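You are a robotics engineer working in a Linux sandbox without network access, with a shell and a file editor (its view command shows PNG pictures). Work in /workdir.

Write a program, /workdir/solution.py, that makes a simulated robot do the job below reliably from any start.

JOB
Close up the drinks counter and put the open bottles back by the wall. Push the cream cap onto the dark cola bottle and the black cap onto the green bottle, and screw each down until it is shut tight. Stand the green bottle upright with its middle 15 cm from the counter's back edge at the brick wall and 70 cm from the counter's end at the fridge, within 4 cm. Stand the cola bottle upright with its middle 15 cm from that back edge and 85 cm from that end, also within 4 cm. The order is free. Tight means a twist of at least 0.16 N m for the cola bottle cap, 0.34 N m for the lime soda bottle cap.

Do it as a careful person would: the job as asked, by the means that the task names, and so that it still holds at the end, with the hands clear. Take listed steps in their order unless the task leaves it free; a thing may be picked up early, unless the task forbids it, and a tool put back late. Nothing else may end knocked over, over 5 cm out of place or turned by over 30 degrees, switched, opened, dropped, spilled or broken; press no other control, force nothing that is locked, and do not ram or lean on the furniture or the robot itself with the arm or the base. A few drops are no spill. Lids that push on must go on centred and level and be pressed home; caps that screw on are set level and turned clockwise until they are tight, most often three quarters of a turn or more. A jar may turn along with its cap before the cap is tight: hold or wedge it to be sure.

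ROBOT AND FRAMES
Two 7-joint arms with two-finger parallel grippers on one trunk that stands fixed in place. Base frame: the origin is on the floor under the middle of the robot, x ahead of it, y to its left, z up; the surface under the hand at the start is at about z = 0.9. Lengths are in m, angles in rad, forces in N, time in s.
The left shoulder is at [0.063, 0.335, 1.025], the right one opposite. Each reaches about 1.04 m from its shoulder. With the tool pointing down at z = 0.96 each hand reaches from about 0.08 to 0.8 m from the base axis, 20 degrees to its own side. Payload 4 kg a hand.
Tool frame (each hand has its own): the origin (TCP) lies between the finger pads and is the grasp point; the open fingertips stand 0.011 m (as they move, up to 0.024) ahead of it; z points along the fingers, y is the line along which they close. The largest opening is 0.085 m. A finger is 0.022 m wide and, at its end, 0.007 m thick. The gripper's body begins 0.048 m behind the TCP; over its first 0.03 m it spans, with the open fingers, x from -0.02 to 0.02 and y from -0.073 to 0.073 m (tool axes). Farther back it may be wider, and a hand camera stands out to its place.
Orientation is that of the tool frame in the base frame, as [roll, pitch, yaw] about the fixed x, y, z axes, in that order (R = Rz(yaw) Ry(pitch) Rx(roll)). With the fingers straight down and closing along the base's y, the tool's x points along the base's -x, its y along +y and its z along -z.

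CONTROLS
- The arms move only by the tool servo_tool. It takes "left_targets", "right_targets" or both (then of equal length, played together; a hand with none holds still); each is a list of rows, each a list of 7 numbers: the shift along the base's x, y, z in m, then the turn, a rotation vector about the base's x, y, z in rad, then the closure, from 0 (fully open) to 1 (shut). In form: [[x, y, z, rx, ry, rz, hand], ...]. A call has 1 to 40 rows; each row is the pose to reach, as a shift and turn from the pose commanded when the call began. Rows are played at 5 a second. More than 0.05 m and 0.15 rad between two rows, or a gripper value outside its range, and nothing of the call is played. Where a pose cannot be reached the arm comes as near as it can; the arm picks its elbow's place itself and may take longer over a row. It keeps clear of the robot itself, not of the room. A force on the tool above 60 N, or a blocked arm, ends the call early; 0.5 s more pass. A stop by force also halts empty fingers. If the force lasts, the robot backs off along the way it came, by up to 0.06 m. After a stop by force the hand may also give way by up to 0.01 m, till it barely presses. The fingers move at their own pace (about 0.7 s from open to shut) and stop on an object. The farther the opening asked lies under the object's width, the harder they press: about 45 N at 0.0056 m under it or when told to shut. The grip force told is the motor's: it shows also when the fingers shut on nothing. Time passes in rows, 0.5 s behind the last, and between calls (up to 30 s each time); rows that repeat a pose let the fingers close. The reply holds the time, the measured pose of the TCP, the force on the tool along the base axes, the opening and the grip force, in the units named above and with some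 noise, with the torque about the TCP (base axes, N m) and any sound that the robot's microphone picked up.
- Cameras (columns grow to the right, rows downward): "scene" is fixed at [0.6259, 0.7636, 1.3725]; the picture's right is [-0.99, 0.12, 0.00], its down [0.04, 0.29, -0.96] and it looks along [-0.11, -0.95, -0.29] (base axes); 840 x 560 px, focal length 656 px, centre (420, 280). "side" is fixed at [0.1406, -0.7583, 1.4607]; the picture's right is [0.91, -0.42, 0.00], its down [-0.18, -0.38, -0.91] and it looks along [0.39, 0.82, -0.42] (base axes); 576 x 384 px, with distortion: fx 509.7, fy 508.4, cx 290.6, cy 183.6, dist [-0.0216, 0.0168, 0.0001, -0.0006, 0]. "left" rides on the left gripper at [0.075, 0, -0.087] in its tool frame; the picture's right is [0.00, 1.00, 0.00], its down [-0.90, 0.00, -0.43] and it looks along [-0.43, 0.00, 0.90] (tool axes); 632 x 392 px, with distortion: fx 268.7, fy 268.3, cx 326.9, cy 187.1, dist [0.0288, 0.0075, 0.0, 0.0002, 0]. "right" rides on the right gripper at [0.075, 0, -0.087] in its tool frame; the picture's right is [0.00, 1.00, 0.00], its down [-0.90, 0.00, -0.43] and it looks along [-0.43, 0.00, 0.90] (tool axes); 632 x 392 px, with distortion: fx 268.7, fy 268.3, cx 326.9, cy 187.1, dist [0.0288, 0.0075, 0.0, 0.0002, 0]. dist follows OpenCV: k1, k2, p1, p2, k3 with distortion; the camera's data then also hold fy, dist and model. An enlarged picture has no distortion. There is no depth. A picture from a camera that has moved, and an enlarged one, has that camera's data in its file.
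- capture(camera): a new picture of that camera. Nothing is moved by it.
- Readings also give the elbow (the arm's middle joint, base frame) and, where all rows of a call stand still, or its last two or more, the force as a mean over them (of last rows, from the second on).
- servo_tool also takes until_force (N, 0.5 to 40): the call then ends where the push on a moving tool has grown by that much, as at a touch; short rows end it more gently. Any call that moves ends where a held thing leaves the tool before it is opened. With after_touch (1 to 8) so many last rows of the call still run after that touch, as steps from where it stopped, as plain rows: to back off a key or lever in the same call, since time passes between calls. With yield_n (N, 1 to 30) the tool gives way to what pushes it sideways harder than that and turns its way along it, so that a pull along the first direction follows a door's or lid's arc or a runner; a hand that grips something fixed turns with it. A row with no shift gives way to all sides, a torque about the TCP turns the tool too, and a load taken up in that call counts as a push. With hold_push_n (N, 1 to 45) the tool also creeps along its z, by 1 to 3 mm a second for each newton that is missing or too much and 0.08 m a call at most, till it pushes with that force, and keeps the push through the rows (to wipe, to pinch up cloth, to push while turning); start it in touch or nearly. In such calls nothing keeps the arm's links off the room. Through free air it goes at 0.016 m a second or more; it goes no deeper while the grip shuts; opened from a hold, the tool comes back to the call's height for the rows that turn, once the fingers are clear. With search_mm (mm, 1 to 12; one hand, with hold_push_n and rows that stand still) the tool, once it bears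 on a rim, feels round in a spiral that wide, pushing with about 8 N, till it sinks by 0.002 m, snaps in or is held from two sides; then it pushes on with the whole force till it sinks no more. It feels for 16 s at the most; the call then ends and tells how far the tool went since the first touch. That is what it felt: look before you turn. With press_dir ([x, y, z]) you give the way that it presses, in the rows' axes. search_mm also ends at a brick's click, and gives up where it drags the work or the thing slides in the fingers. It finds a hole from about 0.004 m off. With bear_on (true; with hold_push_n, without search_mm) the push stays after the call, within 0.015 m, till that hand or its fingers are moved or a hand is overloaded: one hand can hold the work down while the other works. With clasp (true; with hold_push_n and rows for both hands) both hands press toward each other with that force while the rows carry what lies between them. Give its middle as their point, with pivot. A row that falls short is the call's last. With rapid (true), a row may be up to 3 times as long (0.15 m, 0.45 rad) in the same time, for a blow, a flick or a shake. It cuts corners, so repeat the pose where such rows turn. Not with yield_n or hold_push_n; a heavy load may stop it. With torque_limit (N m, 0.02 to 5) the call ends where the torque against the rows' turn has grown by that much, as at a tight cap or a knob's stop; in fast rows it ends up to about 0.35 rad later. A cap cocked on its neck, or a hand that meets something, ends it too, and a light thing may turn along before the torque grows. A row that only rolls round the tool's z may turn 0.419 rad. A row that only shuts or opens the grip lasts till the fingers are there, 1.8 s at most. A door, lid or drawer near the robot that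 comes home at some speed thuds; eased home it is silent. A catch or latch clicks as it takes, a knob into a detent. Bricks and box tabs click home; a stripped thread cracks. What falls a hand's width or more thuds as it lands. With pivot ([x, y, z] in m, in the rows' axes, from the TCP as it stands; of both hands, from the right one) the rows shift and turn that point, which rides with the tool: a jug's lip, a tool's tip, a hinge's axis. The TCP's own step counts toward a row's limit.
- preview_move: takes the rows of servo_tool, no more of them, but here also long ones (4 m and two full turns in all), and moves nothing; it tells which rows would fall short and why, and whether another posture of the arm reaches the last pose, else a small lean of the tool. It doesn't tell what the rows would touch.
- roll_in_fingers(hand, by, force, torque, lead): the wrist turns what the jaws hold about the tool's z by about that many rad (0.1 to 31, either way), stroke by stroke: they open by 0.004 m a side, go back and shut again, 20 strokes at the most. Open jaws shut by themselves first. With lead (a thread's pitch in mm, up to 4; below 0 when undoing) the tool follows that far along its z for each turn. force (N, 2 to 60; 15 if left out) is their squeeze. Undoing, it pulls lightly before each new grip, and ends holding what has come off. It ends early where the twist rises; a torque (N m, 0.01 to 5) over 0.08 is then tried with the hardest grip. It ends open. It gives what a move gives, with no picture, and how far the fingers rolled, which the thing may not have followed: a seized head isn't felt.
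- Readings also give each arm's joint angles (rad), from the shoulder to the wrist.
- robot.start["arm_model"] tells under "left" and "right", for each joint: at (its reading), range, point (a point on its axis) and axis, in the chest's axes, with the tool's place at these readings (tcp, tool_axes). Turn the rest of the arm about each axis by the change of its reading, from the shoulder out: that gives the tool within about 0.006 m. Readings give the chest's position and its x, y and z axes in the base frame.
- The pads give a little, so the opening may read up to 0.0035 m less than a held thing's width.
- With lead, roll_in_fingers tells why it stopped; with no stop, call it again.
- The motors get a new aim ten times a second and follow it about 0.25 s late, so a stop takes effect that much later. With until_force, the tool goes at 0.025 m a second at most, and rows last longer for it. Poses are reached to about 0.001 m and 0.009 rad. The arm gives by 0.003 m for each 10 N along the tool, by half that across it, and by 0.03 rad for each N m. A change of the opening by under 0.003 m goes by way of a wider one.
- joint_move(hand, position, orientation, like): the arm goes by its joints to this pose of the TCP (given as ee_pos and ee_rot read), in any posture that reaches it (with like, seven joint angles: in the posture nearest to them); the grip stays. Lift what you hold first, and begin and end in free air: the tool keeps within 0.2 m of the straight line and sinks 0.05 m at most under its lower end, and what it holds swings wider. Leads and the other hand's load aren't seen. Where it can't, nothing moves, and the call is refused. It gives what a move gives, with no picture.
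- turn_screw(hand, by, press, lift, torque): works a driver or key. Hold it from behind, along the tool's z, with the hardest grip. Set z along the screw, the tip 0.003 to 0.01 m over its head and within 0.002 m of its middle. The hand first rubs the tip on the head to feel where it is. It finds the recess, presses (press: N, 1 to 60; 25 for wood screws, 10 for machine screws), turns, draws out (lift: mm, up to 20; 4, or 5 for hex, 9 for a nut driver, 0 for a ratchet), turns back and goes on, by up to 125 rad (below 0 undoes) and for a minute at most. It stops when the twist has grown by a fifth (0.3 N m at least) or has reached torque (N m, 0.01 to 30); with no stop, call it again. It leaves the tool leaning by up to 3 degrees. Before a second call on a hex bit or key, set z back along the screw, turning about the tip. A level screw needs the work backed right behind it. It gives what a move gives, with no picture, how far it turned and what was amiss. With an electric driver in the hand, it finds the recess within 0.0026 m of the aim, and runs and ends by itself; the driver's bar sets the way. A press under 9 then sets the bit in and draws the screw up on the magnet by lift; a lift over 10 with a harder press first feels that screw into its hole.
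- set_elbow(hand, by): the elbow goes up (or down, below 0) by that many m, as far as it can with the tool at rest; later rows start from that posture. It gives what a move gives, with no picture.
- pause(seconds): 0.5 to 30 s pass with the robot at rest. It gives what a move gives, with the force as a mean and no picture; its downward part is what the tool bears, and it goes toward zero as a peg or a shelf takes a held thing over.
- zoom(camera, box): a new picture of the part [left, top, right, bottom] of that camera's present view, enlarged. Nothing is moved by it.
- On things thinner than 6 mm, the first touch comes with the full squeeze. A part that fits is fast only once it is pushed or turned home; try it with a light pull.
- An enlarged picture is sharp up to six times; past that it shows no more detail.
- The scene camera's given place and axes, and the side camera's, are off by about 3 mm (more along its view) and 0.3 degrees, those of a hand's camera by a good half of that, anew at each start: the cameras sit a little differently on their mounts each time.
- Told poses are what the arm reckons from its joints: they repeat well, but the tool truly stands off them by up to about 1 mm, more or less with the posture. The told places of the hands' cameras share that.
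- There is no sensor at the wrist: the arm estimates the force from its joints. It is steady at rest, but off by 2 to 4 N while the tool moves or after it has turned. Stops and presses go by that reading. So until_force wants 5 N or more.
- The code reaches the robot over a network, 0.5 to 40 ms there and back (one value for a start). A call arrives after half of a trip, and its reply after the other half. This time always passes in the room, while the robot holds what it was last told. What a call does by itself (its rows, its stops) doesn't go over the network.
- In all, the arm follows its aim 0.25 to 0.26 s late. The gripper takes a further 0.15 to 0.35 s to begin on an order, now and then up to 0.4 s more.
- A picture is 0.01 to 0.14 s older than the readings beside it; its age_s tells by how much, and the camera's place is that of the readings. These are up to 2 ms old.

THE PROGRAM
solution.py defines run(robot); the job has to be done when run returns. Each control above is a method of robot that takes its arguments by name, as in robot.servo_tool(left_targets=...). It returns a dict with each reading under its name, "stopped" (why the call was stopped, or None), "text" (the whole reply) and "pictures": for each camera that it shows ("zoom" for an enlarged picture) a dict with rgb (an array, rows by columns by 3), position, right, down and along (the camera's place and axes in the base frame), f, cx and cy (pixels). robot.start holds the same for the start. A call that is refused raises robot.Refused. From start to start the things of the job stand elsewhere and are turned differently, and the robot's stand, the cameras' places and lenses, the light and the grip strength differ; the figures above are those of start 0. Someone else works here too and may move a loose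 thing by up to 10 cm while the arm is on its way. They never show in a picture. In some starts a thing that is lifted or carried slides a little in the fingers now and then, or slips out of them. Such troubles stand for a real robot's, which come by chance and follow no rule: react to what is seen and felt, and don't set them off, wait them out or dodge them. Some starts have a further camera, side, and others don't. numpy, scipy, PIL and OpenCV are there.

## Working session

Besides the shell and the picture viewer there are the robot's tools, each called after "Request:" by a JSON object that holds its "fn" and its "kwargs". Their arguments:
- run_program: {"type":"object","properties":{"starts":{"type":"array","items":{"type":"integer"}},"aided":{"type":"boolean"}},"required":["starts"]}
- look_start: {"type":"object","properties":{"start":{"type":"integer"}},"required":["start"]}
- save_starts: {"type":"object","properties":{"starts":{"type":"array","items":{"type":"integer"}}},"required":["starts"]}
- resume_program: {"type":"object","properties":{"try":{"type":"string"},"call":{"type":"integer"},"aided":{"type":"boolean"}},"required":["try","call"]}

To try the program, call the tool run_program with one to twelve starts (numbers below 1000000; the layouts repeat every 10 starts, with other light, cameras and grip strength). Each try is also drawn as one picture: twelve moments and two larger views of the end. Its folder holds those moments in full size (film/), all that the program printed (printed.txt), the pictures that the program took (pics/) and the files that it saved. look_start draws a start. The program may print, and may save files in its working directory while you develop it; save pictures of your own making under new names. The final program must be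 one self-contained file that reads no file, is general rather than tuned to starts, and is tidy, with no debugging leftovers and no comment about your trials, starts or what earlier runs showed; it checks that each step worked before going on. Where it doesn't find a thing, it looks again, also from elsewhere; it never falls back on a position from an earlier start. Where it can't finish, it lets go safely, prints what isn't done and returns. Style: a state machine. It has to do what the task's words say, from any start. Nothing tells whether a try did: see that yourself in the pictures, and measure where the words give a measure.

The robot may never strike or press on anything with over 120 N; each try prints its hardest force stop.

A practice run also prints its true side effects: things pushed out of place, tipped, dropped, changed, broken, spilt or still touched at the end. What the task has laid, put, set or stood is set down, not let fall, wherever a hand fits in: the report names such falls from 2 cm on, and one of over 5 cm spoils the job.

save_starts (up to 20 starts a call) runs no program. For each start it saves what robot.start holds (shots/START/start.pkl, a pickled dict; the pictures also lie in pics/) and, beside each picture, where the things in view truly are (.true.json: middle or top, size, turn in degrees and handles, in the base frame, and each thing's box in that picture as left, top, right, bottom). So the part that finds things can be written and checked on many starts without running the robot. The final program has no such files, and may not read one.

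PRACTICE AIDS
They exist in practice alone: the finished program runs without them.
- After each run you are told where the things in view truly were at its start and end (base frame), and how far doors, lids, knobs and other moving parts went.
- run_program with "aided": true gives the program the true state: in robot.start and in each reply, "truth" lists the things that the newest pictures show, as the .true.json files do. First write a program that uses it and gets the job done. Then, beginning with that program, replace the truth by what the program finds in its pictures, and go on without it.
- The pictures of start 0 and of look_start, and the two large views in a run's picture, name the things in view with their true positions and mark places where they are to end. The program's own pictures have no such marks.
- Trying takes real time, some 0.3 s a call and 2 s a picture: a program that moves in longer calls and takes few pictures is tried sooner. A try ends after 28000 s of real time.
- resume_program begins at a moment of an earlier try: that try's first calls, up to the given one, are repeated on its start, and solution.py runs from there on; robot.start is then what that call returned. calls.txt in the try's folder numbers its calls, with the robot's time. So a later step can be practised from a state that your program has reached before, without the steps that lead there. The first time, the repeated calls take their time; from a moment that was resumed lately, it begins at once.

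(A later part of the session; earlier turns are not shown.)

```bash
cd /workdir; cat src/f_job.py
```

```text
# ---------------------------------------------------------------- the job

CARRY_LIFT = 0.016
SIGHTING_GAP = 0.055          # of the TCP over a neck ring or a cap's middle while they are measured
NECK_OPENING = 0.044          # of the fingers round a cap that sits on its neck
HALF_SQUEEZE = 0.0042         # so far under a thing's width the fingers press with part of their force
WOUND_UP = 2.7                # the wrist's twist before a clockwise stroke
ALL_OVER = (0.6, 0.0), 0.6      # the middle and half width of the square that is searched
LEAST_CAP_SCORE = 0.3
LEAST_CONTRAST = 0.6
MOST_GOES = 8
MOST_HITCHES = 14

PARKED = (0.2, 0.56, 1.24, 0.5, DOWN)
READY = (0.66, 0.26, 1.25, -0.15, 0.05)
LOOK_DOWN = (0.45, 0.22, 1.24, 0.0, 1.47)
LOOK_AHEAD = (0.52, 0.2, 1.25, 0.0, 0.95)
LOOK_AT_WALL = {"left": (0.56, 0.16, 1.23, -0.2, 0.25), "right": (0.56, -0.16, 1.23, -0.2, 0.25)}
LOOK_AT_END = (0.46, -0.36, 1.25, -0.9, 0.55)
FROM_ELSEWHERE = np.array([(0, 0, 0, 0, 0), (-0.08, -0.04, 0, -0.35, 0), (0.01, 0.1, -0.01, 0.3, 0)])


def mirrored(hand, pose):
    """A pose given for the left hand, for either."""
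    return np.multiply(pose, (1, SIDE[hand], 1, SIDE[hand], 1))


def clockwise(angle, rows):
    return np.outer(np.linspace(0, angle, rows + 1)[1:], (0, 0, 0, 0, 0, -1))


class Job:
    """The state machine. A state is a method that returns the next state, or None at the end.
    A state whose check fails raises Hitch; the hands then let go safely and look afresh."""

    def __init__(self, robot):
        self.hands = Hands(robot)
        self.bottles = job_bottles()
        self.wall = self.end = self.counter = None
        self.surveys = 0                    # in a row, each from other lookouts
        self.goes = 0                       # at a cap that has moved or lies wrongly
        self.bottle = self.holder = self.capper = None
        self.spot = None                    # (x, y, heading) of the holding hand at the bottle
        self.holds_bottle = self.holds_cap = False
        self.camera_error = None            # of the capping hand, along its tool's x and y
        self.cap_as_gripped = None

    def run(self):
        state, hitches = self.survey, 0
        while state and hitches <= MOST_HITCHES + 1:
            try:
                state = state()
            except Hitch as hitch:
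                print(f"{state.__name__}: {hitch}")
                state, hitches = self.let_go, hitches + 1
            if state == self.survey and hitches >= MOST_HITCHES:
                break
        for bottle in self.bottles:
            if not bottle.tight:
                print(f"Not done: the {bottle.cap_name} is not tight on the {bottle.name}.")
            if not bottle.in_place:
                print(f"Not done: the {bottle.name} was not seen standing at its place by the wall.")

    # ---- states

    def survey(self):
        """Find the bottles, the loose caps, the clutter and the counter's edges."""
        hands, shift = self.hands, FROM_ELSEWHERE[self.surveys]
        self.surveys += 1
        views = {}
        for hand in HANDS:
            hands.grip(hand, WIDEST)
            lookouts = [mirrored(hand, LOOK_DOWN + shift), mirrored(hand, LOOK_AHEAD + shift),
                        LOOK_AT_WALL[hand] + shift * (1, -0.5, 1, 0.3, 0)]
            for k in (0, 1, 2) if hands.pose(hand)[4] > 0.8 else (2, 1, 0):
                views[hand, k] = self.look_from(hand, lookouts[k])
        if self.end is None:
            self.wall = find_wall(views["left", 2], views["right", 2])
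            at_end = self.look_from("right", LOOK_AT_END + shift * (1, 0.5, 1, 0.3, 0))
            if self.wall is not None:
                self.end = find_end([views["left", 2], views["right", 1], views["right", 2], at_end], self.wall)
            note("edges", self.wall, self.end)
        views = list(views.values())
        missing = self.find_things(views) + ["counter's edges"] * (self.end is None)
        if missing:
            print("survey: not found:", ", ".join(missing))
            if self.end is None or self.survey_again():
                return self.survey_again()
        known = np.vstack([self.bottle_balls(0.012)] + [np.append(above(xy, 0.007), 0.03) for xy in self.loose_caps()])
        front = find_front(views, self.wall)
        self.counter = Counter(self.wall, self.end, front, find_clutter(views, known, self.wall, front),
                               find_clear_lids(views, known))
        for bottle in self.bottles:
            bottle.goal = self.counter.place(bottle.from_end)
        return self.plan

    def plan(self):
        """Choose the bottle to deal with, the hand that holds it and the side to take it from."""
        to_do = [bottle for bottle in self.bottles if not (bottle.tight and bottle.in_place)]
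        if not to_do:
            return None
        options = []
        for bottle in (each for each in to_do if each.xy is not None and (each.cap_on or each.cap_xy is not None)):
            for hand in HANDS:
                routes = Routes(self.hands.arm[hand], self.counter, self.seen_bottles(), bottle, self.loose_caps())
                cost, way, _ = self.next_leg(routes, hand, routes.doors(bottle.xy))
                note("option", bottle.name, hand, cost)
                if way is not None:
                    options.append((cost + bottle.setbacks[hand], bottle, hand, way[0]))
        if not options:
            print("plan: no safe way to a bottle was found")
            return self.survey_again()
        _, self.bottle, self.holder, self.spot = min(options, key=lambda option: option[0])
        self.capper, self.surveys = OTHER[self.holder], 0
        self.bottle.setbacks[self.holder] += 0.4
        return self.take_bottle

    def take_bottle(self):
        """Come down before the bottle, watching it all the way, and close the fingers on its body."""
        hands, hand, bottle = self.hands, self.holder, self.bottle
        hands.swing(self.capper, mirrored(self.capper, PARKED))
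        hands.swing(hand, mirrored(hand, READY))
        hands.swing(hand, hovering(hands.arm[hand], self.spot))
        ahead = along(self.spot[2])
        for back, height in ((STANDOFF, 0.25), (STANDOFF, 0.19), (STANDOFF, 0.13), (STANDOFF, HOLD_HEIGHT)):
            hands.glide(hand, holding(self.spot, back, height), speed=0.15)
            view = hands.look(hand)
            if height > 0.15:
                xy, contrast = fit_neck(view, bottle)
                score = search([view], bottle_pattern(bottle), xy, 0.0)[1] * (contrast > LEAST_CONTRAST)
                note("approach ring", bottle.name, xy, score, contrast)
            else:
                xy, score = search([view], bottle_pattern(bottle), bottle.xy, 0.024)
                note("approach", bottle.name, xy, score)
                xy -= np.clip((xy - bottle.xy) @ ahead, -0.012, 0.012) * ahead
            if score < bottle.least_score / 2 or norm(xy - bottle.xy) > 0.01:
                raise Hitch(f"the {bottle.name} is no longer where it was")
            bottle.xy = self.spot[:2] = xy
        hands.glide(hand, holding(self.spot, 0.045), holding(self.spot), speed=0.08)
        self.grip_bottle()
        return self.carry

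    def carry(self):
        """Carry the bottle, low over the counter, to the work spot or to its goal and stand it there."""
        hands, hand = self.hands, self.holder
        self.follow_loose_things([self.look_from(self.capper, mirrored(self.capper, LOOK_DOWN)), hands.look(hand)])
        routes = Routes(hands.arm[hand], self.counter, self.seen_bottles(), self.bottle, self.loose_caps())
        _, way, then = self.next_leg(routes, hand, routes.at(self.spot))
        if way is None:
            raise Hitch(f"there is no clear way for the {self.bottle.name}")
        note("way", way[0], way[-1], len(way))
        if len(way) > 1:
            way[0] = self.spot
            lifted = holding(way, height=HOLD_HEIGHT + CARRY_LIFT)
            hands.glide(hand, lifted[0], speed=0.04)
            self.check_bottle_held()
            hands.glide(hand, *lifted[1:], speed=0.1, spin=0.4)
            self.check_bottle_held()
            hands.raise_elbow(hand)
            self.stand_bottle()
            if then == self.sight_neck:
                hands.glide(hand, holding(self.spot), speed=0.04)
                self.grip_bottle()
        return then

    def sight_neck(self):
        """Two looks from opposite sides give the neck's true place and the camera's own error."""
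        hands, hand, bottle = self.hands, self.capper, self.bottle
        hands.grip(hand, CAP_OPENING)
        hands.glide(hand, self.over_neck(OVER_BOTTLES, WOUND_UP - np.pi))
        sightings = []
        for twist in (WOUND_UP - np.pi, WOUND_UP):
            pose = self.over_neck(bottle.height - RING_DEPTH + SIGHTING_GAP, twist)
            hands.glide(hand, pose)
            xy, contrast = fit_neck(hands.look(hand), bottle)
            note("ring", bottle.name, xy, contrast)
            if contrast < LEAST_CONTRAST:
                raise Hitch(f"the neck of the {bottle.name} was not found")
            sightings.append(xy)
        bottle.xy = np.mean(sightings, axis=0)
        self.camera_error = (sightings[-1] - bottle.xy) @ tool_axes(pose)[:2, :2]
        note("neck", bottle.name, bottle.xy, self.camera_error)
        if norm(self.camera_error) > 0.009:
            raise Hitch(f"the views of the {bottle.name}'s neck disagree")
        return self.run_down if bottle.cap_on else self.fetch_cap

    def fetch_cap(self):
        """Come down over the cap, watching it all the way, pick it up and bring it over the neck."""
        hands, hand, bottle = self.hands, self.capper, self.bottle
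        arm, heading = hands.arm[hand], self.cap_heading()
        hands.glide(hand, self.risen(hand), over(arm, bottle.cap_xy, OVER_BOTTLES, heading))
        for height in (0.15, CAP_HEIGHT / 2 + SIGHTING_GAP, 0.042):
            pose = over(arm, bottle.cap_xy, height, heading)
            hands.glide(hand, pose)
            view = hands.look(hand)
            xy, score = search([view], cap_pattern(bottle), bottle.cap_xy, 0.13, self.bottle_balls(0.004))
            if score < LEAST_CAP_SCORE:
                raise Hitch(f"the {bottle.cap_name} is no longer where it was")
            if bottle.cap_handled and height < 0.15:
                xy, bottle.cap_top = fit_fallen_cap(view, bottle, xy)
                note("fallen", bottle.cap_name, xy, bottle.cap_top)
                bottle.cap_handled = bottle.cap_upset
            if not bottle.cap_handled:
                xy = fit_cap(view, bottle, xy)
            xy = xy - tool_axes(pose)[:2, :2] @ self.camera_error
            note("cap fit", bottle.cap_name, xy, score)
            moved, bottle.cap_xy = norm(xy - bottle.cap_xy) > 0.01, xy
            if moved and self.another_go():
                return self.fetch_cap
            if bottle.cap_upset and height < 0.15:
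                return self.tip_cap
        hands.glide(hand, *(over(arm, xy, height, heading) for height in (0.04, CAP_GRIP_HEIGHT)), speed=0.05)
        self.grip_cap()
        self.cap_as_gripped = self.cap_in_fingers()
        hands.glide(hand, over(arm, xy, 0.06, heading), speed=0.05)
        self.check_cap_held()
        hands.glide(hand, over(arm, xy, OVER_BOTTLES, heading), self.over_neck(OVER_BOTTLES, WOUND_UP), speed=0.15)
        self.check_cap_held()
        return self.set_cap

    def tip_cap(self):
        """Tip a fallen cap from its top onto its side, or from its side onto its open end."""
        hands, hand, bottle = self.hands, self.capper, self.bottle
        if not self.another_go():
            raise Hitch(f"the {bottle.cap_name} does not come to lie on its open end")
        if bottle.cap_top[2] < -0.5:
            pitch, pick = LEANT_BACK, self.cap_heading(LEANT_BACK)
            xy = bottle.cap_xy + 0.007 * along(pick)
        else:
            to_top = bearing(bottle.cap_top)
            pitch, pick, xy = DOWN, self.cap_heading(DOWN, ([to_top], [to_top + np.pi])), bottle.cap_xy
        put = self.cap_heading(LEANT_AHEAD)
        ways_down = [[over(hands.arm[hand], xy, OVER_BOTTLES, heading), pose_at(xy, 0.065, heading, DOWN),
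                      pose_at(xy, 0.06, heading, dip)] for heading, dip in ((pick, pitch), (put, LEANT_AHEAD))]
        hands.glide(hand, self.risen(hand), *ways_down[0])
        hands.glide(hand, pose_at(xy, 0.027, pick, pitch), speed=0.05)
        self.grip_cap()
        hands.glide(hand, *ways_down[0][::-1], *ways_down[1], pose_at(xy, 0.035, put, LEANT_AHEAD), speed=0.12)
        hands.feel_down(hand, 0.016)
        self.release_cap(CAP_OPENING)
        hands.glide(hand, *ways_down[1][::-1], speed=0.12)
        return self.fetch_cap

    def set_cap(self):
        """Lower the cap over the neck, allowing for any slide in the fingers, push it on and let it settle level."""
        hands, hand, bottle = self.hands, self.capper, self.bottle
        hands.glide(hand, self.over_neck(bottle.height + CAP_GRIP_HEIGHT + 0.018, WOUND_UP), speed=0.08)
        slide = self.cap_in_fingers() - self.cap_as_gripped
        note("slide", slide)
        slide *= np.abs(slide) > (0.0015, 1.0, 0.0025)
        on_rim = bottle.height + CAP_GRIP_HEIGHT - slide[2]
        pose = self.over_neck(on_rim + 0.006, WOUND_UP)
        pose[:2] -= tool_axes(pose)[:2, 0] * slide[0]
        hands.glide(hand, pose, speed=0.05)
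        touched = hands.feel_down(hand, 0.03)
        note("sunk", COUNTER_Z + on_rim - hands.pose(hand)[2], touched)
        for width in (4, 9):
            self.check_cap_held()
            if touched and hands.pose(hand)[2] > COUNTER_Z + on_rim - 0.006:
                hands.play(hand, np.zeros((10, 6)), hold_push_n=8, search_mm=width)
                note("searched", COUNTER_Z + on_rim - hands.pose(hand)[2], touched)
        if not touched or hands.pose(hand)[2] > COUNTER_Z + on_rim - 0.004:
            raise Hitch(f"the {bottle.cap_name} did not go over the neck")
        self.release_cap(2 * CAP_RADIUS + 0.005)
        bottle.cap_on, bottle.cap_xy = True, None
        return self.run_down

    def run_down(self):
        """Start the thread under a push, then screw the cap down with a light grip that slips once it binds."""
        hands, hand = self.hands, self.capper
        hands.grip(hand, NECK_OPENING)
        self.wind_up(WOUND_UP)
        self.turn_cap(0.0, 1.0, 10, 8, torque_limit=0.6)
        hands.grip(hand, NECK_OPENING)
        self.wind_up(WOUND_UP)
        self.turn_cap(2 * CAP_RADIUS - HALF_SQUEEZE, 4.2, 40, 5)
        hands.grip(hand, NECK_OPENING)
        return self.tighten

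    def tighten(self):
        """Turn the cap on with a firm grip till the twist that both wrists feel, against what they
        feel once the fingers are open again, is well over what is asked."""
        hands, hand, bottle = self.hands, self.capper, self.bottle
        twists = []
        while len(twists) < 8:
            spare = hands.arm[hand].twist(hands.pose(hand)) + WOUND_UP
            if not twists or spare < 1.5:
                self.wind_up(0.8)
            self.turn_cap(0.0, 1.4, 40, 5, torque_limit=bottle.tight_twist + 0.3)
            hands.play(hand, clockwise(0.08, 4))
            loaded = self.felt_twist()
            hands.grip(hand, NECK_OPENING)
            twists.append(loaded - self.felt_twist())
            note("twist", twists[-1], hands.arm[hand].twist(hands.pose(hand)))
            if twists[-1] > bottle.tight_twist + 0.2 or sum(twists[-3:]) / 3 > bottle.tight_twist + 0.1:
                hands.glide(hand, self.risen(hand), speed=0.1)
                bottle.tight = True
                return self.carry
        raise Hitch(f"the {bottle.cap_name} did not get tight")

    def let_go(self):
        """Set down whatever the hands hold and draw them clear."""
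        hands, hand = self.hands, self.capper
        if self.bottle is None:
            return self.survey
        if self.holds_cap and hands.gap(hand) > 0.005:
            way_down = [over(hands.arm[hand], self.bottle.cap_xy, height, self.cap_heading())
                        for height in (OVER_BOTTLES, 0.05)]
            hands.glide(hand, self.risen(hand), *way_down)
            hands.feel_down(hand, 0.03)
        self.holds_cap = False
        if hands.pose(hand)[2] < COUNTER_Z + 0.3:
            hands.grip(hand, max(hands.gap(hand), NECK_OPENING))
            hands.glide(hand, self.risen(hand), speed=0.1)
        if self.holds_bottle:
            self.stand_bottle()
        hands.swing(hand, mirrored(hand, PARKED))
        hand = self.holder
        hands.grip(hand, WIDEST)
        pose = hands.pose(hand)
        if pose[2] < COUNTER_Z + 0.28:
            ahead = np.clip((self.spot[:2] - pose[:2]) @ along(pose[3]), 0.0, STANDOFF)
            spot = np.append(pose[:2] + ahead * along(pose[3]), pose[3])
            hands.glide(hand, holding(spot, STANDOFF, pose[2] - COUNTER_Z), speed=0.08)
            hands.glide(hand, hovering(hands.arm[hand], spot))
        hands.swing(hand, mirrored(hand, READY))
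        self.bottle = None
        return self.survey

    # ---- looking

    def survey_again(self):
        return self.survey if self.surveys < len(FROM_ELSEWHERE) else None

    def look_at_bottle(self):
        """With the free hand's camera, from as near as that hand comes with ease."""
        hands, arm = self.hands, self.hands.arm[self.capper]
        spots = mesh(np.arange(0.4, 0.66, 0.05), SIDE[self.capper] * np.arange(0.15, 0.36, 0.05)).reshape(-1, 2)
        sights = self.bottle.xy - spots
        poses = pose_at(spots, 0.34, bearing(sights), np.arctan2(0.34, norm(sights)) - 0.2)
        room = gap_between(arm.balls(poses), hands.balls(self.holder))
        merit = np.minimum(arm.ease(poses), ramp(room, 0.0, 0.1)) - np.abs(norm(sights) - 0.25)
        return self.look_from(self.capper, poses[merit.argmax()])

    def look_from(self, hand, pose):
        self.hands.swing(hand, pose)
        return self.hands.look(hand)

    def seen_bottles(self):
        return [bottle for bottle in self.bottles if bottle.xy is not None]

    def loose_caps(self):
        return [bottle.cap_xy for bottle in self.bottles if bottle.cap_xy is not None]

    def bottle_balls(self, margin):
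        return np.vstack([np.empty((0, 4))] + [bottle_balls(bottle, margin) for bottle in self.seen_bottles()])

    def find_things(self, views):
        """Look for the bottles and the loose caps all over the counter; returns the names of those missing."""
        for bottle in self.bottles:
            bottle.xy = bottle.cap_xy = None
        missing = []
        for bottle in self.bottles:
            patterns = [bottle_pattern(replace(bottle, cap_on=cap_on)) for cap_on in {bottle.tight, True}]
            xy, score = max((search(views, pattern, *ALL_OVER, self.bottle_balls(0.0)) for pattern in patterns),
                            key=lambda found: found[1])
            note("survey", bottle.name, xy, score)
            if score > bottle.least_score:
                bottle.xy = xy
                bottle.cap_on = bottle.tight or wears_cap(views, bottle)
            else:
                missing.append(bottle.name)
        for bottle in (each for each in self.bottles if not each.cap_on):
            xy, score = search(views, cap_pattern(bottle), *ALL_OVER, self.bottle_balls(0.004))
            note("survey", bottle.cap_name, xy, score)
            if score > LEAST_CAP_SCORE:
                bottle.cap_xy = xy
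            else:
                missing.append(bottle.cap_name)
        return missing

    def follow_loose_things(self, views):
        """Note where the other bottle and the loose caps are now, as far as these views show them."""
        for bottle in (each for each in self.seen_bottles() if each is not self.bottle):
            xy, score = search(views, bottle_pattern(bottle), bottle.xy, 0.13, bottle_balls(self.bottle, 0.004))
            note("follow", bottle.name, xy, score)
            if score > 1.3 * bottle.least_score and norm(xy - bottle.xy) > 0.015:
                bottle.xy = xy
        for bottle in (each for each in self.bottles if each.cap_xy is not None):
            xy, score = search(views, cap_pattern(bottle), bottle.cap_xy, 0.13, self.bottle_balls(0.004))
            note("follow", bottle.cap_name, xy, score)
            if score > 1.5 * LEAST_CAP_SCORE and norm(xy - bottle.cap_xy) > 0.015:
                bottle.cap_xy = xy

    def cap_in_fingers(self):
        pose = self.hands.pose(self.capper)
        return fit_held_cap(self.hands.look(self.capper), self.bottle, pose, pose[2] - COUNTER_Z - CAP_GRIP_HEIGHT)

    # ---- handling

    def next_leg(self, routes, hand, entry_costs):
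        """(cost, way, next state) for the next stretch that this hand should carry a bottle."""
        bottle = routes.bottle
        if bottle.tight:
            legs = [(*routes.to_goal(entry_costs), self.let_go)]
        else:
            legs = [(*routes.to_work_spot(entry_costs, self.hands.arm[OTHER[hand]]), self.sight_neck)]
        cost, way = routes.to_open_space(entry_costs, [other.xy for other in routes.others] + self.loose_caps())
        if way is not None and norm(way[-1, :2] - bottle.xy) > 0.05:
            legs.append((cost + 3, way, self.let_go))
        return min(legs, key=lambda leg: leg[0])

    def another_go(self):
        self.goes += 1
        return self.goes <= MOST_GOES

    def cap_heading(self, pitch=DOWN, choices=(None,)):
        """The heading for the hand at the loose cap, from the first of these choices that leaves room."""
        for headings in choices:
            heading, room = cap_grasp(self.hands.arm[self.capper], self.counter, self.seen_bottles(),
                                      self.bottle.cap_xy, self.hands.balls(self.holder), pitch, headings)
            note("cap grasp", pitch, heading, room)
            if room > 0:
                return heading
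        raise Hitch(f"there is no room for the hand at the {self.bottle.cap_name}")

    def grip_cap(self):
        """Whatever becomes of the cap from here on, it may not lie the same way up afterwards."""
        self.hands.grip(self.capper, 0.0)
        self.holds_cap = self.bottle.cap_handled = True
        self.check_cap_held()

    def release_cap(self, gap):
        self.check_cap_held()
        self.hands.grip(self.capper, gap)
        self.holds_cap = False

    def grip_bottle(self):
        self.hands.grip(self.holder, 0.0)
        self.holds_bottle, self.goes = True, 0
        self.check_bottle_held()

    def stand_bottle(self):
        """Lower the bottle till the counter bears it and loosen the fingers. One that has turned in the
        fingers is first pressed on its foot and rolled upright about the foot's edge."""
        hands, hand = self.hands, self.holder
        hands.feel_down(hand, CARRY_LIFT + 0.012)
        self.holds_bottle = False
        for goes_left in (2, 1, 0):
            pose = hands.pose(hand)
            self.spot, self.bottle.xy = pose[[0, 1, 3]], pose[:2]
            lean = goes_left and find_lean(self.look_at_bottle(), self.bottle, pose)
            if abs(lean) < 0.15:
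                break
            hands.grip(hand, hands.gap(hand) - HALF_SQUEEZE)
            shifts = np.outer(-HOLD_HEIGHT * lean * ramp(np.arange(15), 3, 14), along(pose[3]))
            hands.play(hand, shifts @ np.eye(2, 6), hold_push_n=12, press_dir=[0, 0, -1])
        hands.grip(hand, 2 * self.bottle.radius + 0.008)

    def check_bottle_held(self):
        if abs(self.hands.gap(self.holder) - 2 * self.bottle.radius + 0.002) > 0.005:
            raise Hitch(f"the {self.bottle.name} is not in the fingers")

    def check_cap_held(self):
        if abs(self.hands.gap(self.capper) - 2 * CAP_RADIUS + 0.001) > 0.003:
            raise Hitch(f"the {self.bottle.cap_name} is not in the fingers")

    def over_neck(self, height, twist):
        heading = bearing(self.bottle.xy - self.hands.arm[self.capper].shoulder[:2]) + twist
        return pose_at(self.bottle.xy, height, heading, DOWN)

    def risen(self, hand):
        pose = self.hands.pose(hand)
        return over(self.hands.arm[hand], pose[:2], max(pose[2] - COUNTER_Z, OVER_BOTTLES), pose[3])

    def wind_up(self, twist):
        """Turn the open fingers back round the cap on the neck."""
        self.hands.glide(self.capper, self.over_neck(self.bottle.top + 0.004, twist), speed=0.05)

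    def turn_cap(self, gap, angle, rows, push, **guards):
        """Grip the cap on the neck and turn it clockwise under a push."""
        hands, hand = self.hands, self.capper
        idle_force = hands.read(hand, "ft_force")[2]
        hands.grip(hand, gap)
        self.check_cap_held()
        hands.play(hand, clockwise(angle, rows), hold_push_n=float(np.clip(push + idle_force, 1, 12)), **guards)

    def felt_twist(self):
        self.hands.call("pause", seconds=1.5)
        return (self.hands.read(self.capper, "moment")[2] - self.hands.read(self.holder, "moment")[2]) / 2


def run(robot):
    Job(robot).run()
```

```bash
cd /workdir; cat src/b_view.py; cat src/e_plan.py
```

```text
# ---------------------------------------------------------------- pictures

class View:
    """A picture with its camera, turned into colour cues relative to the counter's own colour."""

    def __init__(self, picture, robot_balls=(), finger_gap=None):
        self.position = np.asarray(picture["position"], float)
        self.axes = np.array([picture["right"], picture["down"], picture["along"]], float)
        self.focal = np.array([picture["f"], picture.get("fy", picture["f"])], float)
        self.centre = np.array([picture["cx"], picture["cy"]], float)
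        self.dist = np.asarray(picture.get("dist", np.zeros(5)), float)
        rgb = np.asarray(picture["rgb"], np.float32)
        self.shape = rgb.shape[:2]
        self.past_fingers = ~self._own_fingers(finger_gap)
        self.open = self.past_fingers & ~self.covered_by(robot_balls)
        self.cues = self._cues(rgb / self._counter_colour(rgb))

    def project(self, points):
        local = (np.asarray(points) - self.position) @ self.axes.T
        depth = np.maximum(local[..., 2], 1e-3)
        x, y = (np.clip(local[..., k] / depth, -3, 3) for k in (0, 1))
        k1, k2, p1, p2, k3 = self.dist
        r2 = x * x + y * y
        gain = 1 + r2 * (k1 + r2 * (k2 + r2 * k3))
        bent = np.stack([x * gain + 2 * p1 * x * y + p2 * (r2 + 2 * x * x),
                         y * gain + 2 * p2 * x * y + p1 * (r2 + 2 * y * y)], axis=-1)
        return np.where(local[..., 2:] > 0.01, self.centre + self.focal * bent, -1e3)

    def turned(self, turn, pivot):
        """The same picture, as if the whole scene had been turned about the pivot."""
        view = copy.copy(self)
        view.position, view.axes = pivot + turn.apply(self.position - pivot), turn.apply(self.axes)
        return view

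    @staticmethod
    def sample(image, pixels):
        """The image's values at these pixels; 0 outside it."""
        return ndimage.map_coordinates(image.astype(np.float32), [pixels[..., 1], pixels[..., 0]], order=1)

    def covered_by(self, balls):
        rows, cols = self.shape
        pixels = mesh(np.arange(0.5, rows, 2), np.arange(0.5, cols, 2))[..., ::-1]
        flat = (pixels - self.centre) / self.focal
        flat = cv2.undistortPoints(flat.reshape(-1, 1, 2), np.eye(3), self.dist).reshape(flat.shape)
        rays = np.dstack([flat, np.ones(flat.shape[:2])]) @ self.axes
        rays /= norm(rays)[..., None]
        covered = np.zeros(rays.shape[:2], bool)
        for ball in balls:
            to_ball = ball[:3] - self.position
            covered |= rays @ to_ball > np.sqrt(max(to_ball @ to_ball - ball[3] ** 2, 0.0))
        return covered.repeat(2, 0).repeat(2, 1)[:rows, :cols]

    def _own_fingers(self, gap):
        """Where a hand camera sees its own gripper (outline in focal lengths from the centre)."""
        mask = np.zeros(self.shape, np.uint8)
        if gap is not None:
            inner, tip = 4.1 * gap - 0.045, 0.045 + 11 * gap ** 2
            outline = np.array([(inner, tip), (inner + 0.19, tip), (inner + 0.37, tip + 0.25),
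                                (inner + 0.56, tip + 0.25), (1.3, 0.55), (1.3, 0.9), (0, 0.9),
                                (0, 0.64), (inner, 0.64)])
            for mirror in (1, -1):
                cv2.fillPoly(mask, [np.int32(self.centre + self.focal * outline * (mirror, 1))], 1)
        return mask > 0

    def _counter_colour(self, rgb):
        spots = self.project(above(mesh(np.arange(0.26, 0.98, 0.01), np.arange(-0.42, 0.5, 0.01)), 0.0))
        spots = np.int32(spots[self.sample(self.open, spots) > 0.99])
        smooth = cv2.blur(rgb, (5, 5))
        colours = smooth[spots[:, 1], spots[:, 0]] if len(spots) > 100 else smooth[self.open]
        grey = colours[np.ptp(colours, axis=1) < 0.22 * colours.max(axis=1)]
        grey = grey if len(grey) > 30 else colours
        return np.median(grey[grey.sum(1) >= np.percentile(grey.sum(1), 30)], axis=0) + 1e-3

    @staticmethod
    def _cues(rgb):
        r, g, b = cv2.split(cv2.GaussianBlur(rgb, (0, 0), 0.7))
        light = (r + g + b) / 3
        level = light + 0.04
        green = ramp((g - np.maximum(r, b)) / level, 0.08, 0.25) * ramp((r - b) / level, 0.0, 0.15)
        warmth = (r - b) / level
        cream = (ramp(warmth, 0.03, 0.22) * ramp(warmth, 0.75, 0.55) * ramp(light, 0.15, 0.3)
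                 * ramp(np.abs((r - g) / level - 0.06), 0.2, 0.12))
        teal = ramp((np.minimum(g, b) - r) / level, 0.1, 0.3) * ramp((b - g) / level, 0.25, 0.1)
        tint = np.maximum(np.abs(r - g), np.abs(b - g))
        plain = ramp(tint, 0.2, 0.1)
        widen = np.ones((5, 5), np.uint8)
        return {"light": light, "bright": g, "warmth": warmth, "yellow": r - b, "tint": tint,
                "green": green, "cream": cream,
                "black": ramp(light, 0.55, 0.25) * plain, "dim": ramp(light, 0.85, 0.5) * plain,
                "by cream": cv2.dilate(cream, widen), "by teal": cv2.dilate(teal, widen, iterations=2)}


@dataclass
class Pattern:
    """How a round thing looks, as tests (cue, wanted, floor, points). The points are (across, away, up)
    from its foot as a camera sees it; a test that fails wholly multiplies the score by `floor`."""
    tests: list
    cover: tuple = ()       # discs (height, radius) that hide the wanted colours under them
    body: tuple = ()        # discs through which the surroundings can't be seen


def loop(radius, height, start=0.0, stop=2 * np.pi, count=12):
    angles = start + (np.arange(count) + 0.5) * (stop - start) / count
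    return np.column_stack([radius * along(angles), np.full(count, height)])


def near_side(radius, heights, spread=0.9, count=4):
    return np.vstack([loop(radius, h, -DOWN - spread, -DOWN + spread, count) for h in heights])


def flanks(offset, heights):
    return np.array([(side * offset, 0.0, h) for h in heights for side in (-1, 1)])


def bottle_pattern(bottle):
    r = bottle.radius
    if bottle.cap_cue == "black":
        tests = [("green", True, 0.0, flanks(0.75 * r, np.linspace(0.02, 0.11, 6))),
                 ("green", True, 0.3, flanks(0.009, [0.13, 0.145, 0.16])),
                 ("green", True, 0.5, near_side(0.65 * r, [0.005])),
                 ("green", False, 0.2, flanks(1.35 * r, np.linspace(0.01, 0.11, 5))),
                 ("green", False, 0.5, near_side(1.25 * r, [0.0])),
                 ("green", False, 0.5, loop(0.022, bottle.height + 0.004, 0.8, 2.3, 3))]
    else:
        tests = [("black", True, 0.0, near_side(0.8 * r, [0.118, 0.128], 1.9, 6)),
                 ("dim", True, 0.3, near_side(0.8 * r, [0.01, 0.03, 0.05], 1.5)),
                 ("dim", True, 0.6, near_side(0.7 * r, [0.004])),
                 ("by teal", True, 0.4, near_side(r, [0.078, 0.096], 1.3, 5)),
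                 ("by cream", True, 0.5, loop(0.014, bottle.height - 0.013, count=8)),
                 ("black", False, 0.0, flanks(1.35 * r, np.linspace(0.04, 0.125, 5))),
                 ("black", False, 0.6, near_side(1.4 * r, [0.0]))]
    body = ((0.06, r), (0.115, r))
    if not bottle.cap_on:
        return Pattern(tests, (), body)
    tests.append((bottle.cap_cue, True, 0.4, loop(0.013, bottle.top - 0.003)))
    return Pattern(tests, ((bottle.top - 0.008, CAP_RADIUS),), body)


def cap_pattern(bottle):
    inside = np.vstack([loop(0.011, CAP_HEIGHT, 0, np.pi, 5), loop(0.011, 0.003, np.pi, 2 * np.pi, 5),
                        loop(0.004, CAP_HEIGHT - 0.004, count=3)])
    quarters = [loop(0.025, CAP_HEIGHT * (k < 2), k * DOWN, (k + 1) * DOWN, 4) for k in range(4)]
    return Pattern([(bottle.cap_cue, True, 0.0, inside)] + [(bottle.cap_cue, False, 0.25, q) for q in quarters])


def facing(view, places, points):
    """Pattern points in the base frame for each place, turned towards the view's camera."""
    away = along(bearing(places - view.position[:2]))[:, None]
    across = away[..., ::-1] * (1, -1)
    flat = places[:, None] + points[:, :1] * across + points[:, 1:2] * away
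    return above(flat, 0.0) + points[:, 2:] * UP


def crosses(view, places, points, height, radius):
    """Whether the lines of sight through these points cross a disc at that height over each place."""
    rays = view.position - points
    crossing = points + rays * (COUNTER_Z + height - points[..., 2:]) / (rays[..., 2:] + 1e-9)
    return norm(crossing[..., :2] - places[:, None]) < radius + 0.001


def pattern_scores(views, masks, pattern, places):
    score = np.ones(len(places))
    for cue, wanted, floor, offsets in pattern.tests:
        met, seen = np.zeros(len(places)), np.zeros(len(places))
        for view, mask in zip(views, masks):
            points = facing(view, places, offsets)
            pixels = view.project(points)
            shown = view.sample(mask, pixels)
            for height, radius in pattern.cover if wanted else pattern.body:
                if not wanted or offsets[:, 2].max() < height - 0.012:
                    shown *= ~crosses(view, places, points, height, radius)
            value = view.sample(view.cues[cue], pixels)
            met += (shown * (value if wanted else 1 - value)).mean(1)
            seen += shown.mean(1)
        unseen = 0.0 if wanted and floor == 0 else 0.6
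        score *= floor + (1 - floor) * (met + 0.1 * unseen) / (seen + 0.1)
    return score


def search(views, pattern, centre, half, hidden_by=()):
    """The place within `half` of `centre` where the views agree best with the pattern, and its score."""
    masks = [view.open & ~view.covered_by(hidden_by) for view in views]
    places = square(centre, half, 0.006)
    first = pattern_scores(views, masks, replace(pattern, tests=pattern.tests[:1]), places)
    places = places[first >= min(0.2, first.max())]
    best = places[pattern_scores(views, masks, pattern, places).argmax()]
    places = square(best, 0.012, 0.0015)
    scores = pattern_scores(views, masks, pattern, places)
    weights = np.maximum(scores - 0.9 * scores.max(), 0) + 1e-12
    return weights @ places / weights.sum(), scores.max()


def wears_cap(views, bottle):
    top = np.vstack([loop(radius, bottle.top - 0.002) for radius in (0.004, 0.009, 0.013)])
    return search(views, Pattern([(bottle.cap_cue, True, 0.0, top)]), bottle.xy, 0.0)[1] > 0.6


def find_lean(view, bottle, pose):
    """By how much the top of the bottle in the hand at this pose leans away from that hand."""
    leans = np.linspace(-0.5, 0.5, 11)
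    scores = [search([view.turned(Rotation.from_rotvec(lean * tool_axes(pose)[:, 1]), pose[:3])],
                     bottle_pattern(bottle), pose[:2], 0.0)[1] for lean in leans]
    note("leans", np.round(scores, 2))
    clearly_best = max(scores) > max(1.25 * scores[len(leans) // 2], bottle.least_score)
    return leans[np.argmax(scores)] * clearly_best


def edge_contrast(view, bottle, places, inside, outside):
    """For each place, how much more of the cap's colour there is on `inside` than on `outside`."""
    cue = -view.cues["bright"] if bottle.cap_cue == "black" else 4 * view.cues["yellow"]
    on, off = (view.sample(cue, view.project(facing(view, places, points))) for points in (inside, outside))
    return np.arcsinh((on - off) / 0.1).mean(axis=1)


def fit_edge(view, bottle, inside, outside, guess, half):
    """The place within `half` of the guess where these edges fit best, and their contrast there."""
    for half, step in ((half, 0.0007), (0.0007, 0.0001)):
        places = square(guess, half, step)
        contrast = edge_contrast(view, bottle, places, inside, outside)
        guess = places[contrast.argmax()]
    return guess, contrast.max()


def fit_outline(view, bottle, inside, outside, guess, half):
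    """As fit_edge, allowing for a camera that shows things a little larger or smaller than it tells."""
    guess, _ = fit_edge(view, bottle, inside, outside, guess, half)
    middle = inside[:, 2].mean() * UP
    fits = [fit_edge(view, bottle, middle + (inside - middle) * size, middle + (outside - middle) * size, guess, 0.0028)
            for size in np.arange(0.92, 1.07, 0.01)]
    return max(fits, key=lambda fit: fit[1])


def cap_outline(foot, spread=DOWN):
    """Points just inside and just outside the outline of a cap whose lower edge is at the height
    `foot`: the arcs, `spread` to either side, that face the camera and that face away from it."""
    return [np.vstack([loop(radius, foot + CAP_HEIGHT, DOWN - spread, DOWN + spread, 30),
                       loop(radius, foot, -DOWN - spread, -DOWN + spread, 30)])
            for radius in (CAP_RADIUS - 0.0007, CAP_RADIUS + 0.0007)]


def fit_cap(view, bottle, guess):
    """Fits the cap that lies on the counter."""
    return fit_outline(view, bottle, *cap_outline(0.0), guess, 0.007)[0]


def fit_fallen_cap(view, bottle, guess):
    """Where a fallen cap lies, flat or on its side, and the way that its top faces."""
    sight = above(guess, 0.01) - view.position
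    to_base = Rotation.from_rotvec((bearing(sight) - DOWN) * UP)
    cos, sin = along(np.linspace(0, 2 * np.pi, 60, endpoint=False)).T[..., None]
    fits = []
    for axis in (UP, *loop(1.0, 0.0, np.pi, 2 * np.pi, 24)):
        side = np.cross(axis, to_base.inv().apply(sight))
        spokes = (cos * side + sin * np.cross(side, axis)) / norm(side)
        middle = UP * (CAP_HEIGHT / 2 if axis is UP else CAP_RADIUS)
        outline = [middle + (CAP_RADIUS + margin) * spokes + (CAP_HEIGHT / 2 + margin) * np.clip(3 * sin, -1, 1) * axis
                   for margin in (-0.0008, 0.0008)]
        xy, contrast = fit_edge(view, bottle, *outline, guess, 0.014)
        rings = [facing(view, xy[None], middle + CAP_HEIGHT / 2 * axis + radius * spokes) for radius in (0.0105, 0.0138)]
        inner, rim = (np.median(view.sample(view.cues["light"], view.project(ring))) for ring in rings)
        fits.append((contrast, xy, to_base.apply(-axis if inner < 0.7 * rim else axis)))
    return max(fits, key=lambda fit: fit[0])[1:]


def fit_neck(view, bottle):
    """Fits the ring on the bottle's neck, or the cap where that is on."""
    if bottle.cap_on:
        return fit_outline(view, bottle, *cap_outline(bottle.height - CAP_SEAT - 0.002), bottle.xy, 0.016)
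    inside, inner, outer = (loop(RING_RADIUS + offset, bottle.height - RING_DEPTH, count=48)
                            for offset in (0.0, -0.0035, 0.0035))
    return fit_outline(view, bottle, np.vstack([inside, inside]), np.vstack([inner, outer]), bottle.xy, 0.016)


def fit_held_cap(view, bottle, pose, foot):
    """Where a held cap seems to be: its shift along the tool's x and y, and how much higher than `foot`."""
    rises = np.arange(-0.016, 0.0161, 0.001)
    fits = [fit_edge(view, bottle, *cap_outline(foot + rise, 1.2), pose[:2], 0.012) for rise in rises]
    best = int(np.argmax([contrast for _, contrast in fits]))
    return np.append((fits[best][0] - pose[:2]) @ tool_axes(pose)[:2, :2], rises[best])


# ---------------------------------------------------------------- planning

HOLD_HEIGHT, HOLD_PITCH = 0.07, 0.12      # how a bottle is held from the side
STANDOFF = 0.06                           # how far before a bottle the open hand comes down
CAP_GRIP_HEIGHT, CAP_OPENING = 0.025, 0.056
LEANT_BACK, LEANT_AHEAD = 2.16, 0.6       # pitches a quarter turn apart, to tip a cap
OVER_BOTTLES = 0.25
NO_WAY = (np.inf, None)


def holding(spot, back=0.0, height=HOLD_HEIGHT):
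    """The pose of a hand that holds a bottle at spot = (x, y, heading), or stands back from it."""
    return pose_at(spot[..., :2] - back * along(spot[..., 2]), height, spot[..., 2], HOLD_PITCH)


def hovering(arm, spot):
    """The pose, clear over the bottles, from which the open hand comes down before the spot."""
    dipped = holding(spot, STANDOFF, 0.3)
    raised = dipped - (0, 0, 0, 0, 0.17)
    return np.where((arm.ease(dipped) >= arm.ease(raised))[..., None], dipped, raised)


def over(arm, xy, height, heading):
    """The pose of a hand that points down at xy, drawn in as far as its reach at that height asks."""
    out = xy - arm.shoulder[:2]
    reach = np.sqrt(0.69 ** 2 - (COUNTER_Z + height + arm.hand - arm.shoulder[2]) ** 2)
    return pose_at(arm.shoulder[:2] + out * min(1.0, reach / norm(out)), height, heading, DOWN)


def crowding(room, enough):
    return ramp(room, enough, 0.0) ** 2


class Routes:
    """The ways along which one hand can carry a bottle just over the counter, on a lattice of
    spots (x, y, heading). A way costs more the nearer it passes to things and to the arm's limits."""

    STEP, TURN = 0.02, 0.15

    def __init__(self, arm, counter, bottles, bottle, caps):
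        self.arm, self.counter, self.bottle = arm, counter, bottle
        self.others = [other for other in bottles if other is not bottle]
        x, y = bottle.xy % self.STEP
        lattice = mesh(x + np.arange(0.12, 1.1, self.STEP), y + np.arange(-0.6, 0.6, self.STEP),
                       np.arange(-2.4, 2.41, self.TURN))
        usable = arm.ease(holding(lattice)) > 0
        spots = lattice[usable]
        room = self._room(spots)
        for cap_xy in caps:
            room = np.minimum(room, norm(spots[:, :2] - cap_xy) - bottle.radius - CAP_RADIUS + 0.008)
        usable[usable] = room > 0.003
        self.spots, room = lattice[usable], room[room > 0.003]
        toll = (1 + 20 * crowding(room, 0.05) + 3 * crowding(arm.ease(holding(self.spots)), 1.0)
                + 8 * crowding(counter.bare_around(self.spots[:, :2]) - bottle.radius, 0.03))
        self.graph = self._link(usable, toll)

    def _room(self, spots, back=0.0):
        room = self.counter.room(self.arm.balls(holding(spots, back)), self.others)
        body = beads(above(spots[:, :2], 0.0), above(spots[:, :2], 0.0), self.bottle.radius - 0.005, 1)
        return np.minimum(room, self.counter.room(body, self.others))

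    def _link(self, usable, toll):
        number = np.full(usable.shape, -1)
        number[usable] = np.arange(len(toll))
        number = np.pad(number, 1, constant_values=-1)
        cells, links = np.argwhere(usable) + 1, []
        for step in mesh(*[(-1, 0, 1)] * 3).reshape(-1, 3)[:13]:
            ends = number[tuple((cells + step).T)]
            starts, ends = np.flatnonzero(ends >= 0), ends[ends >= 0]
            length = norm(step * (self.STEP, self.STEP, 0.15 * self.TURN))
            links.append((length * (toll[starts] + toll[ends]) / 2, starts, ends))
        costs, starts, ends = map(np.concatenate, zip(*links))
        return sparse.csr_matrix((costs, (starts, ends)), shape=(len(toll) + 1,) * 2)

    def at(self, spot):
        """Entry costs for a hand that already holds the bottle at this spot."""
        apart = norm((self.spots - spot) / (self.STEP, self.STEP, self.TURN))
        return np.where(apart < 1.5, apart, np.inf)

    def doors(self, xy):
        """Entry costs of the spots at xy where the open hand can come to the bottle or leave it."""
        costs = np.full(len(self.spots), np.inf)
        here = np.abs(self.spots[:, :2] - xy).max(axis=1) <= 0.501 * self.STEP
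        spots = self.spots[here]
        room = np.min([self._room(spots, back) for back in (0.0, STANDOFF / 2, STANDOFF)], axis=0)
        ease = np.minimum(self.arm.ease(holding(spots, STANDOFF)), 2 * self.arm.ease(hovering(self.arm, spots)))
        toll = 2 * crowding(room, 0.06) + 0.5 * crowding(ease, 1.0)
        costs[here] = np.where((room > 0.005) & (ease > 0), toll, np.inf)
        return costs

    def spread(self, entry_costs):
        """The cost of every spot from the entries, and each spot's predecessor on the way there."""
        entries, source = np.flatnonzero(np.isfinite(entry_costs)), len(self.spots)
        links = sparse.csr_matrix((entry_costs[entries] + 1e-6, (np.full(len(entries), source), entries)),
                                  shape=self.graph.shape)
        costs, before = dijkstra(self.graph + links, directed=False, indices=source, return_predecessors=True)
        return costs[:-1], before

    def way(self, before, last):
        chain = [last]
        while before[chain[-1]] < len(self.spots):
            chain.append(before[chain[-1]])
        way = self.spots[chain[::-1]]
        for _ in range(2):
            way[1:-1] = (way[:-2] + 2 * way[1:-1] + way[2:]) / 4
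        return way

    def _cheapest(self, costs, before):
        return (costs.min(), self.way(before, costs.argmin())) if np.isfinite(costs).any() else NO_WAY

    def to_goal(self, entry_costs):
        """(cost, way) to the bottle's goal."""
        costs, before = self.spread(entry_costs)
        cost, way = self._cheapest(costs + self.doors(self.bottle.goal), before)
        if way is not None:
            way[-1, :2] = self.bottle.goal
        return cost, way

    def to_work_spot(self, entry_costs, capper):
        """(cost, way) to a spot where the other arm can fetch the cap and screw it on."""
        cap_xy, xy = self.bottle.cap_xy, self.spots[:, :2]
        costs, before = self.spread(entry_costs)
        ease = capper.ease(pose_at(xy, OVER_BOTTLES + 0.01, bearing(xy - capper.shoulder[:2]), DOWN))
        space = np.min([self.counter.bare_around(xy) - 0.035, self._room(self.spots, STANDOFF) - 0.005]
                       + [norm(xy - other.xy) - 0.1 for other in self.others], axis=0)
        own_ease = self.arm.ease(np.array([holding(self.spots, STANDOFF), hovering(self.arm, self.spots)])).min(axis=0)
        onward = np.minimum(self.spread(self.doors(self.bottle.goal))[0], 4.0)
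        costs = costs + onward + crowding(space, 0.05) + 0.5 * crowding(ease, 1.0) + 0.3 * crowding(own_ease, 0.5)
        costs[(ease <= 0) | (space <= 0) | (own_ease <= 0)] = np.inf
        if cap_xy is None:
            return self._cheapest(costs, before)
        pitch = LEANT_AHEAD if self.bottle.cap_upset else DOWN
        most_room = cap_grasp(capper, self.counter, self.others, cap_xy, pitch=pitch)[1]
        holders = self.arm.balls(holding(self.spots), 2 * self.bottle.radius)
        off_cap = norm(holders[..., :2] - cap_xy).min(axis=1) - 0.1
        arms_crossed = (xy[:, 1] - cap_xy[1]) * np.sign(capper.shoulder[1])
        costs += crowding(off_cap, 0.06) + 1.5 * ramp(arms_crossed, 0.0, 0.3)
        costs[(off_cap < 0) | (most_room <= 0.008)] = np.inf
        best, least = None, np.inf
        ranked = np.argsort(costs)
        for index in np.append(ranked[:100], ranked[100:10000:13]):
            if costs[index] + 5 * crowding(most_room, 0.05) >= least:
                break
            bottles = self.others + [replace(self.bottle, xy=xy[index])]
            room = cap_grasp(capper, self.counter, bottles, cap_xy, holders[index], pitch)[1]
            cost = costs[index] + 5 * crowding(room, 0.05)
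            if room > 0.008 and cost < least:
                best, least = index, cost
        return NO_WAY if best is None else (least, self.way(before, best))

    def to_open_space(self, entry_costs, things):
        """(cost, way) to a spot between the arms that is far from all these places."""
        costs, before = self.spread(entry_costs)
        xy = self.spots[:, :2]
        space = np.min([self.counter.bare_around(xy) + 0.1] + [norm(xy - thing) for thing in things], axis=0)
        return self._cheapest(costs + 20 * crowding(space, 0.2) + 4 * norm(xy - (0.58, 0.0)), before)


def cap_grasp(arm, counter, bottles, cap_xy, holder_balls=None, pitch=DOWN, headings=None):
    """The heading with which the hand best comes down to a cap and pitches there, and the room that this leaves."""
    if headings is None:
        headings = bearing(cap_xy - arm.shoulder[:2]) + np.arange(2.6, -2.7, -0.4)
    poses = np.array([pose_at(cap_xy, height, headings, dip) for height in (CAP_GRIP_HEIGHT, 0.065)
                      for dip in {DOWN, (DOWN + pitch) / 2, pitch}]
                     + [over(arm, cap_xy, height, headings) for height in (0.15, OVER_BOTTLES)])
    balls = arm.balls(poses, CAP_OPENING)
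    room = counter.room(balls, bottles)
    if holder_balls is not None:
        room = np.minimum(room, gap_between(balls, holder_balls) - 0.015)
    room = np.minimum(room, 0.1 * arm.ease(poses)).min(axis=0)
    best = np.argmax(np.minimum(room, 0.05) - 0.0008 * np.arange(len(room)))
    return headings[best], room[best]
```

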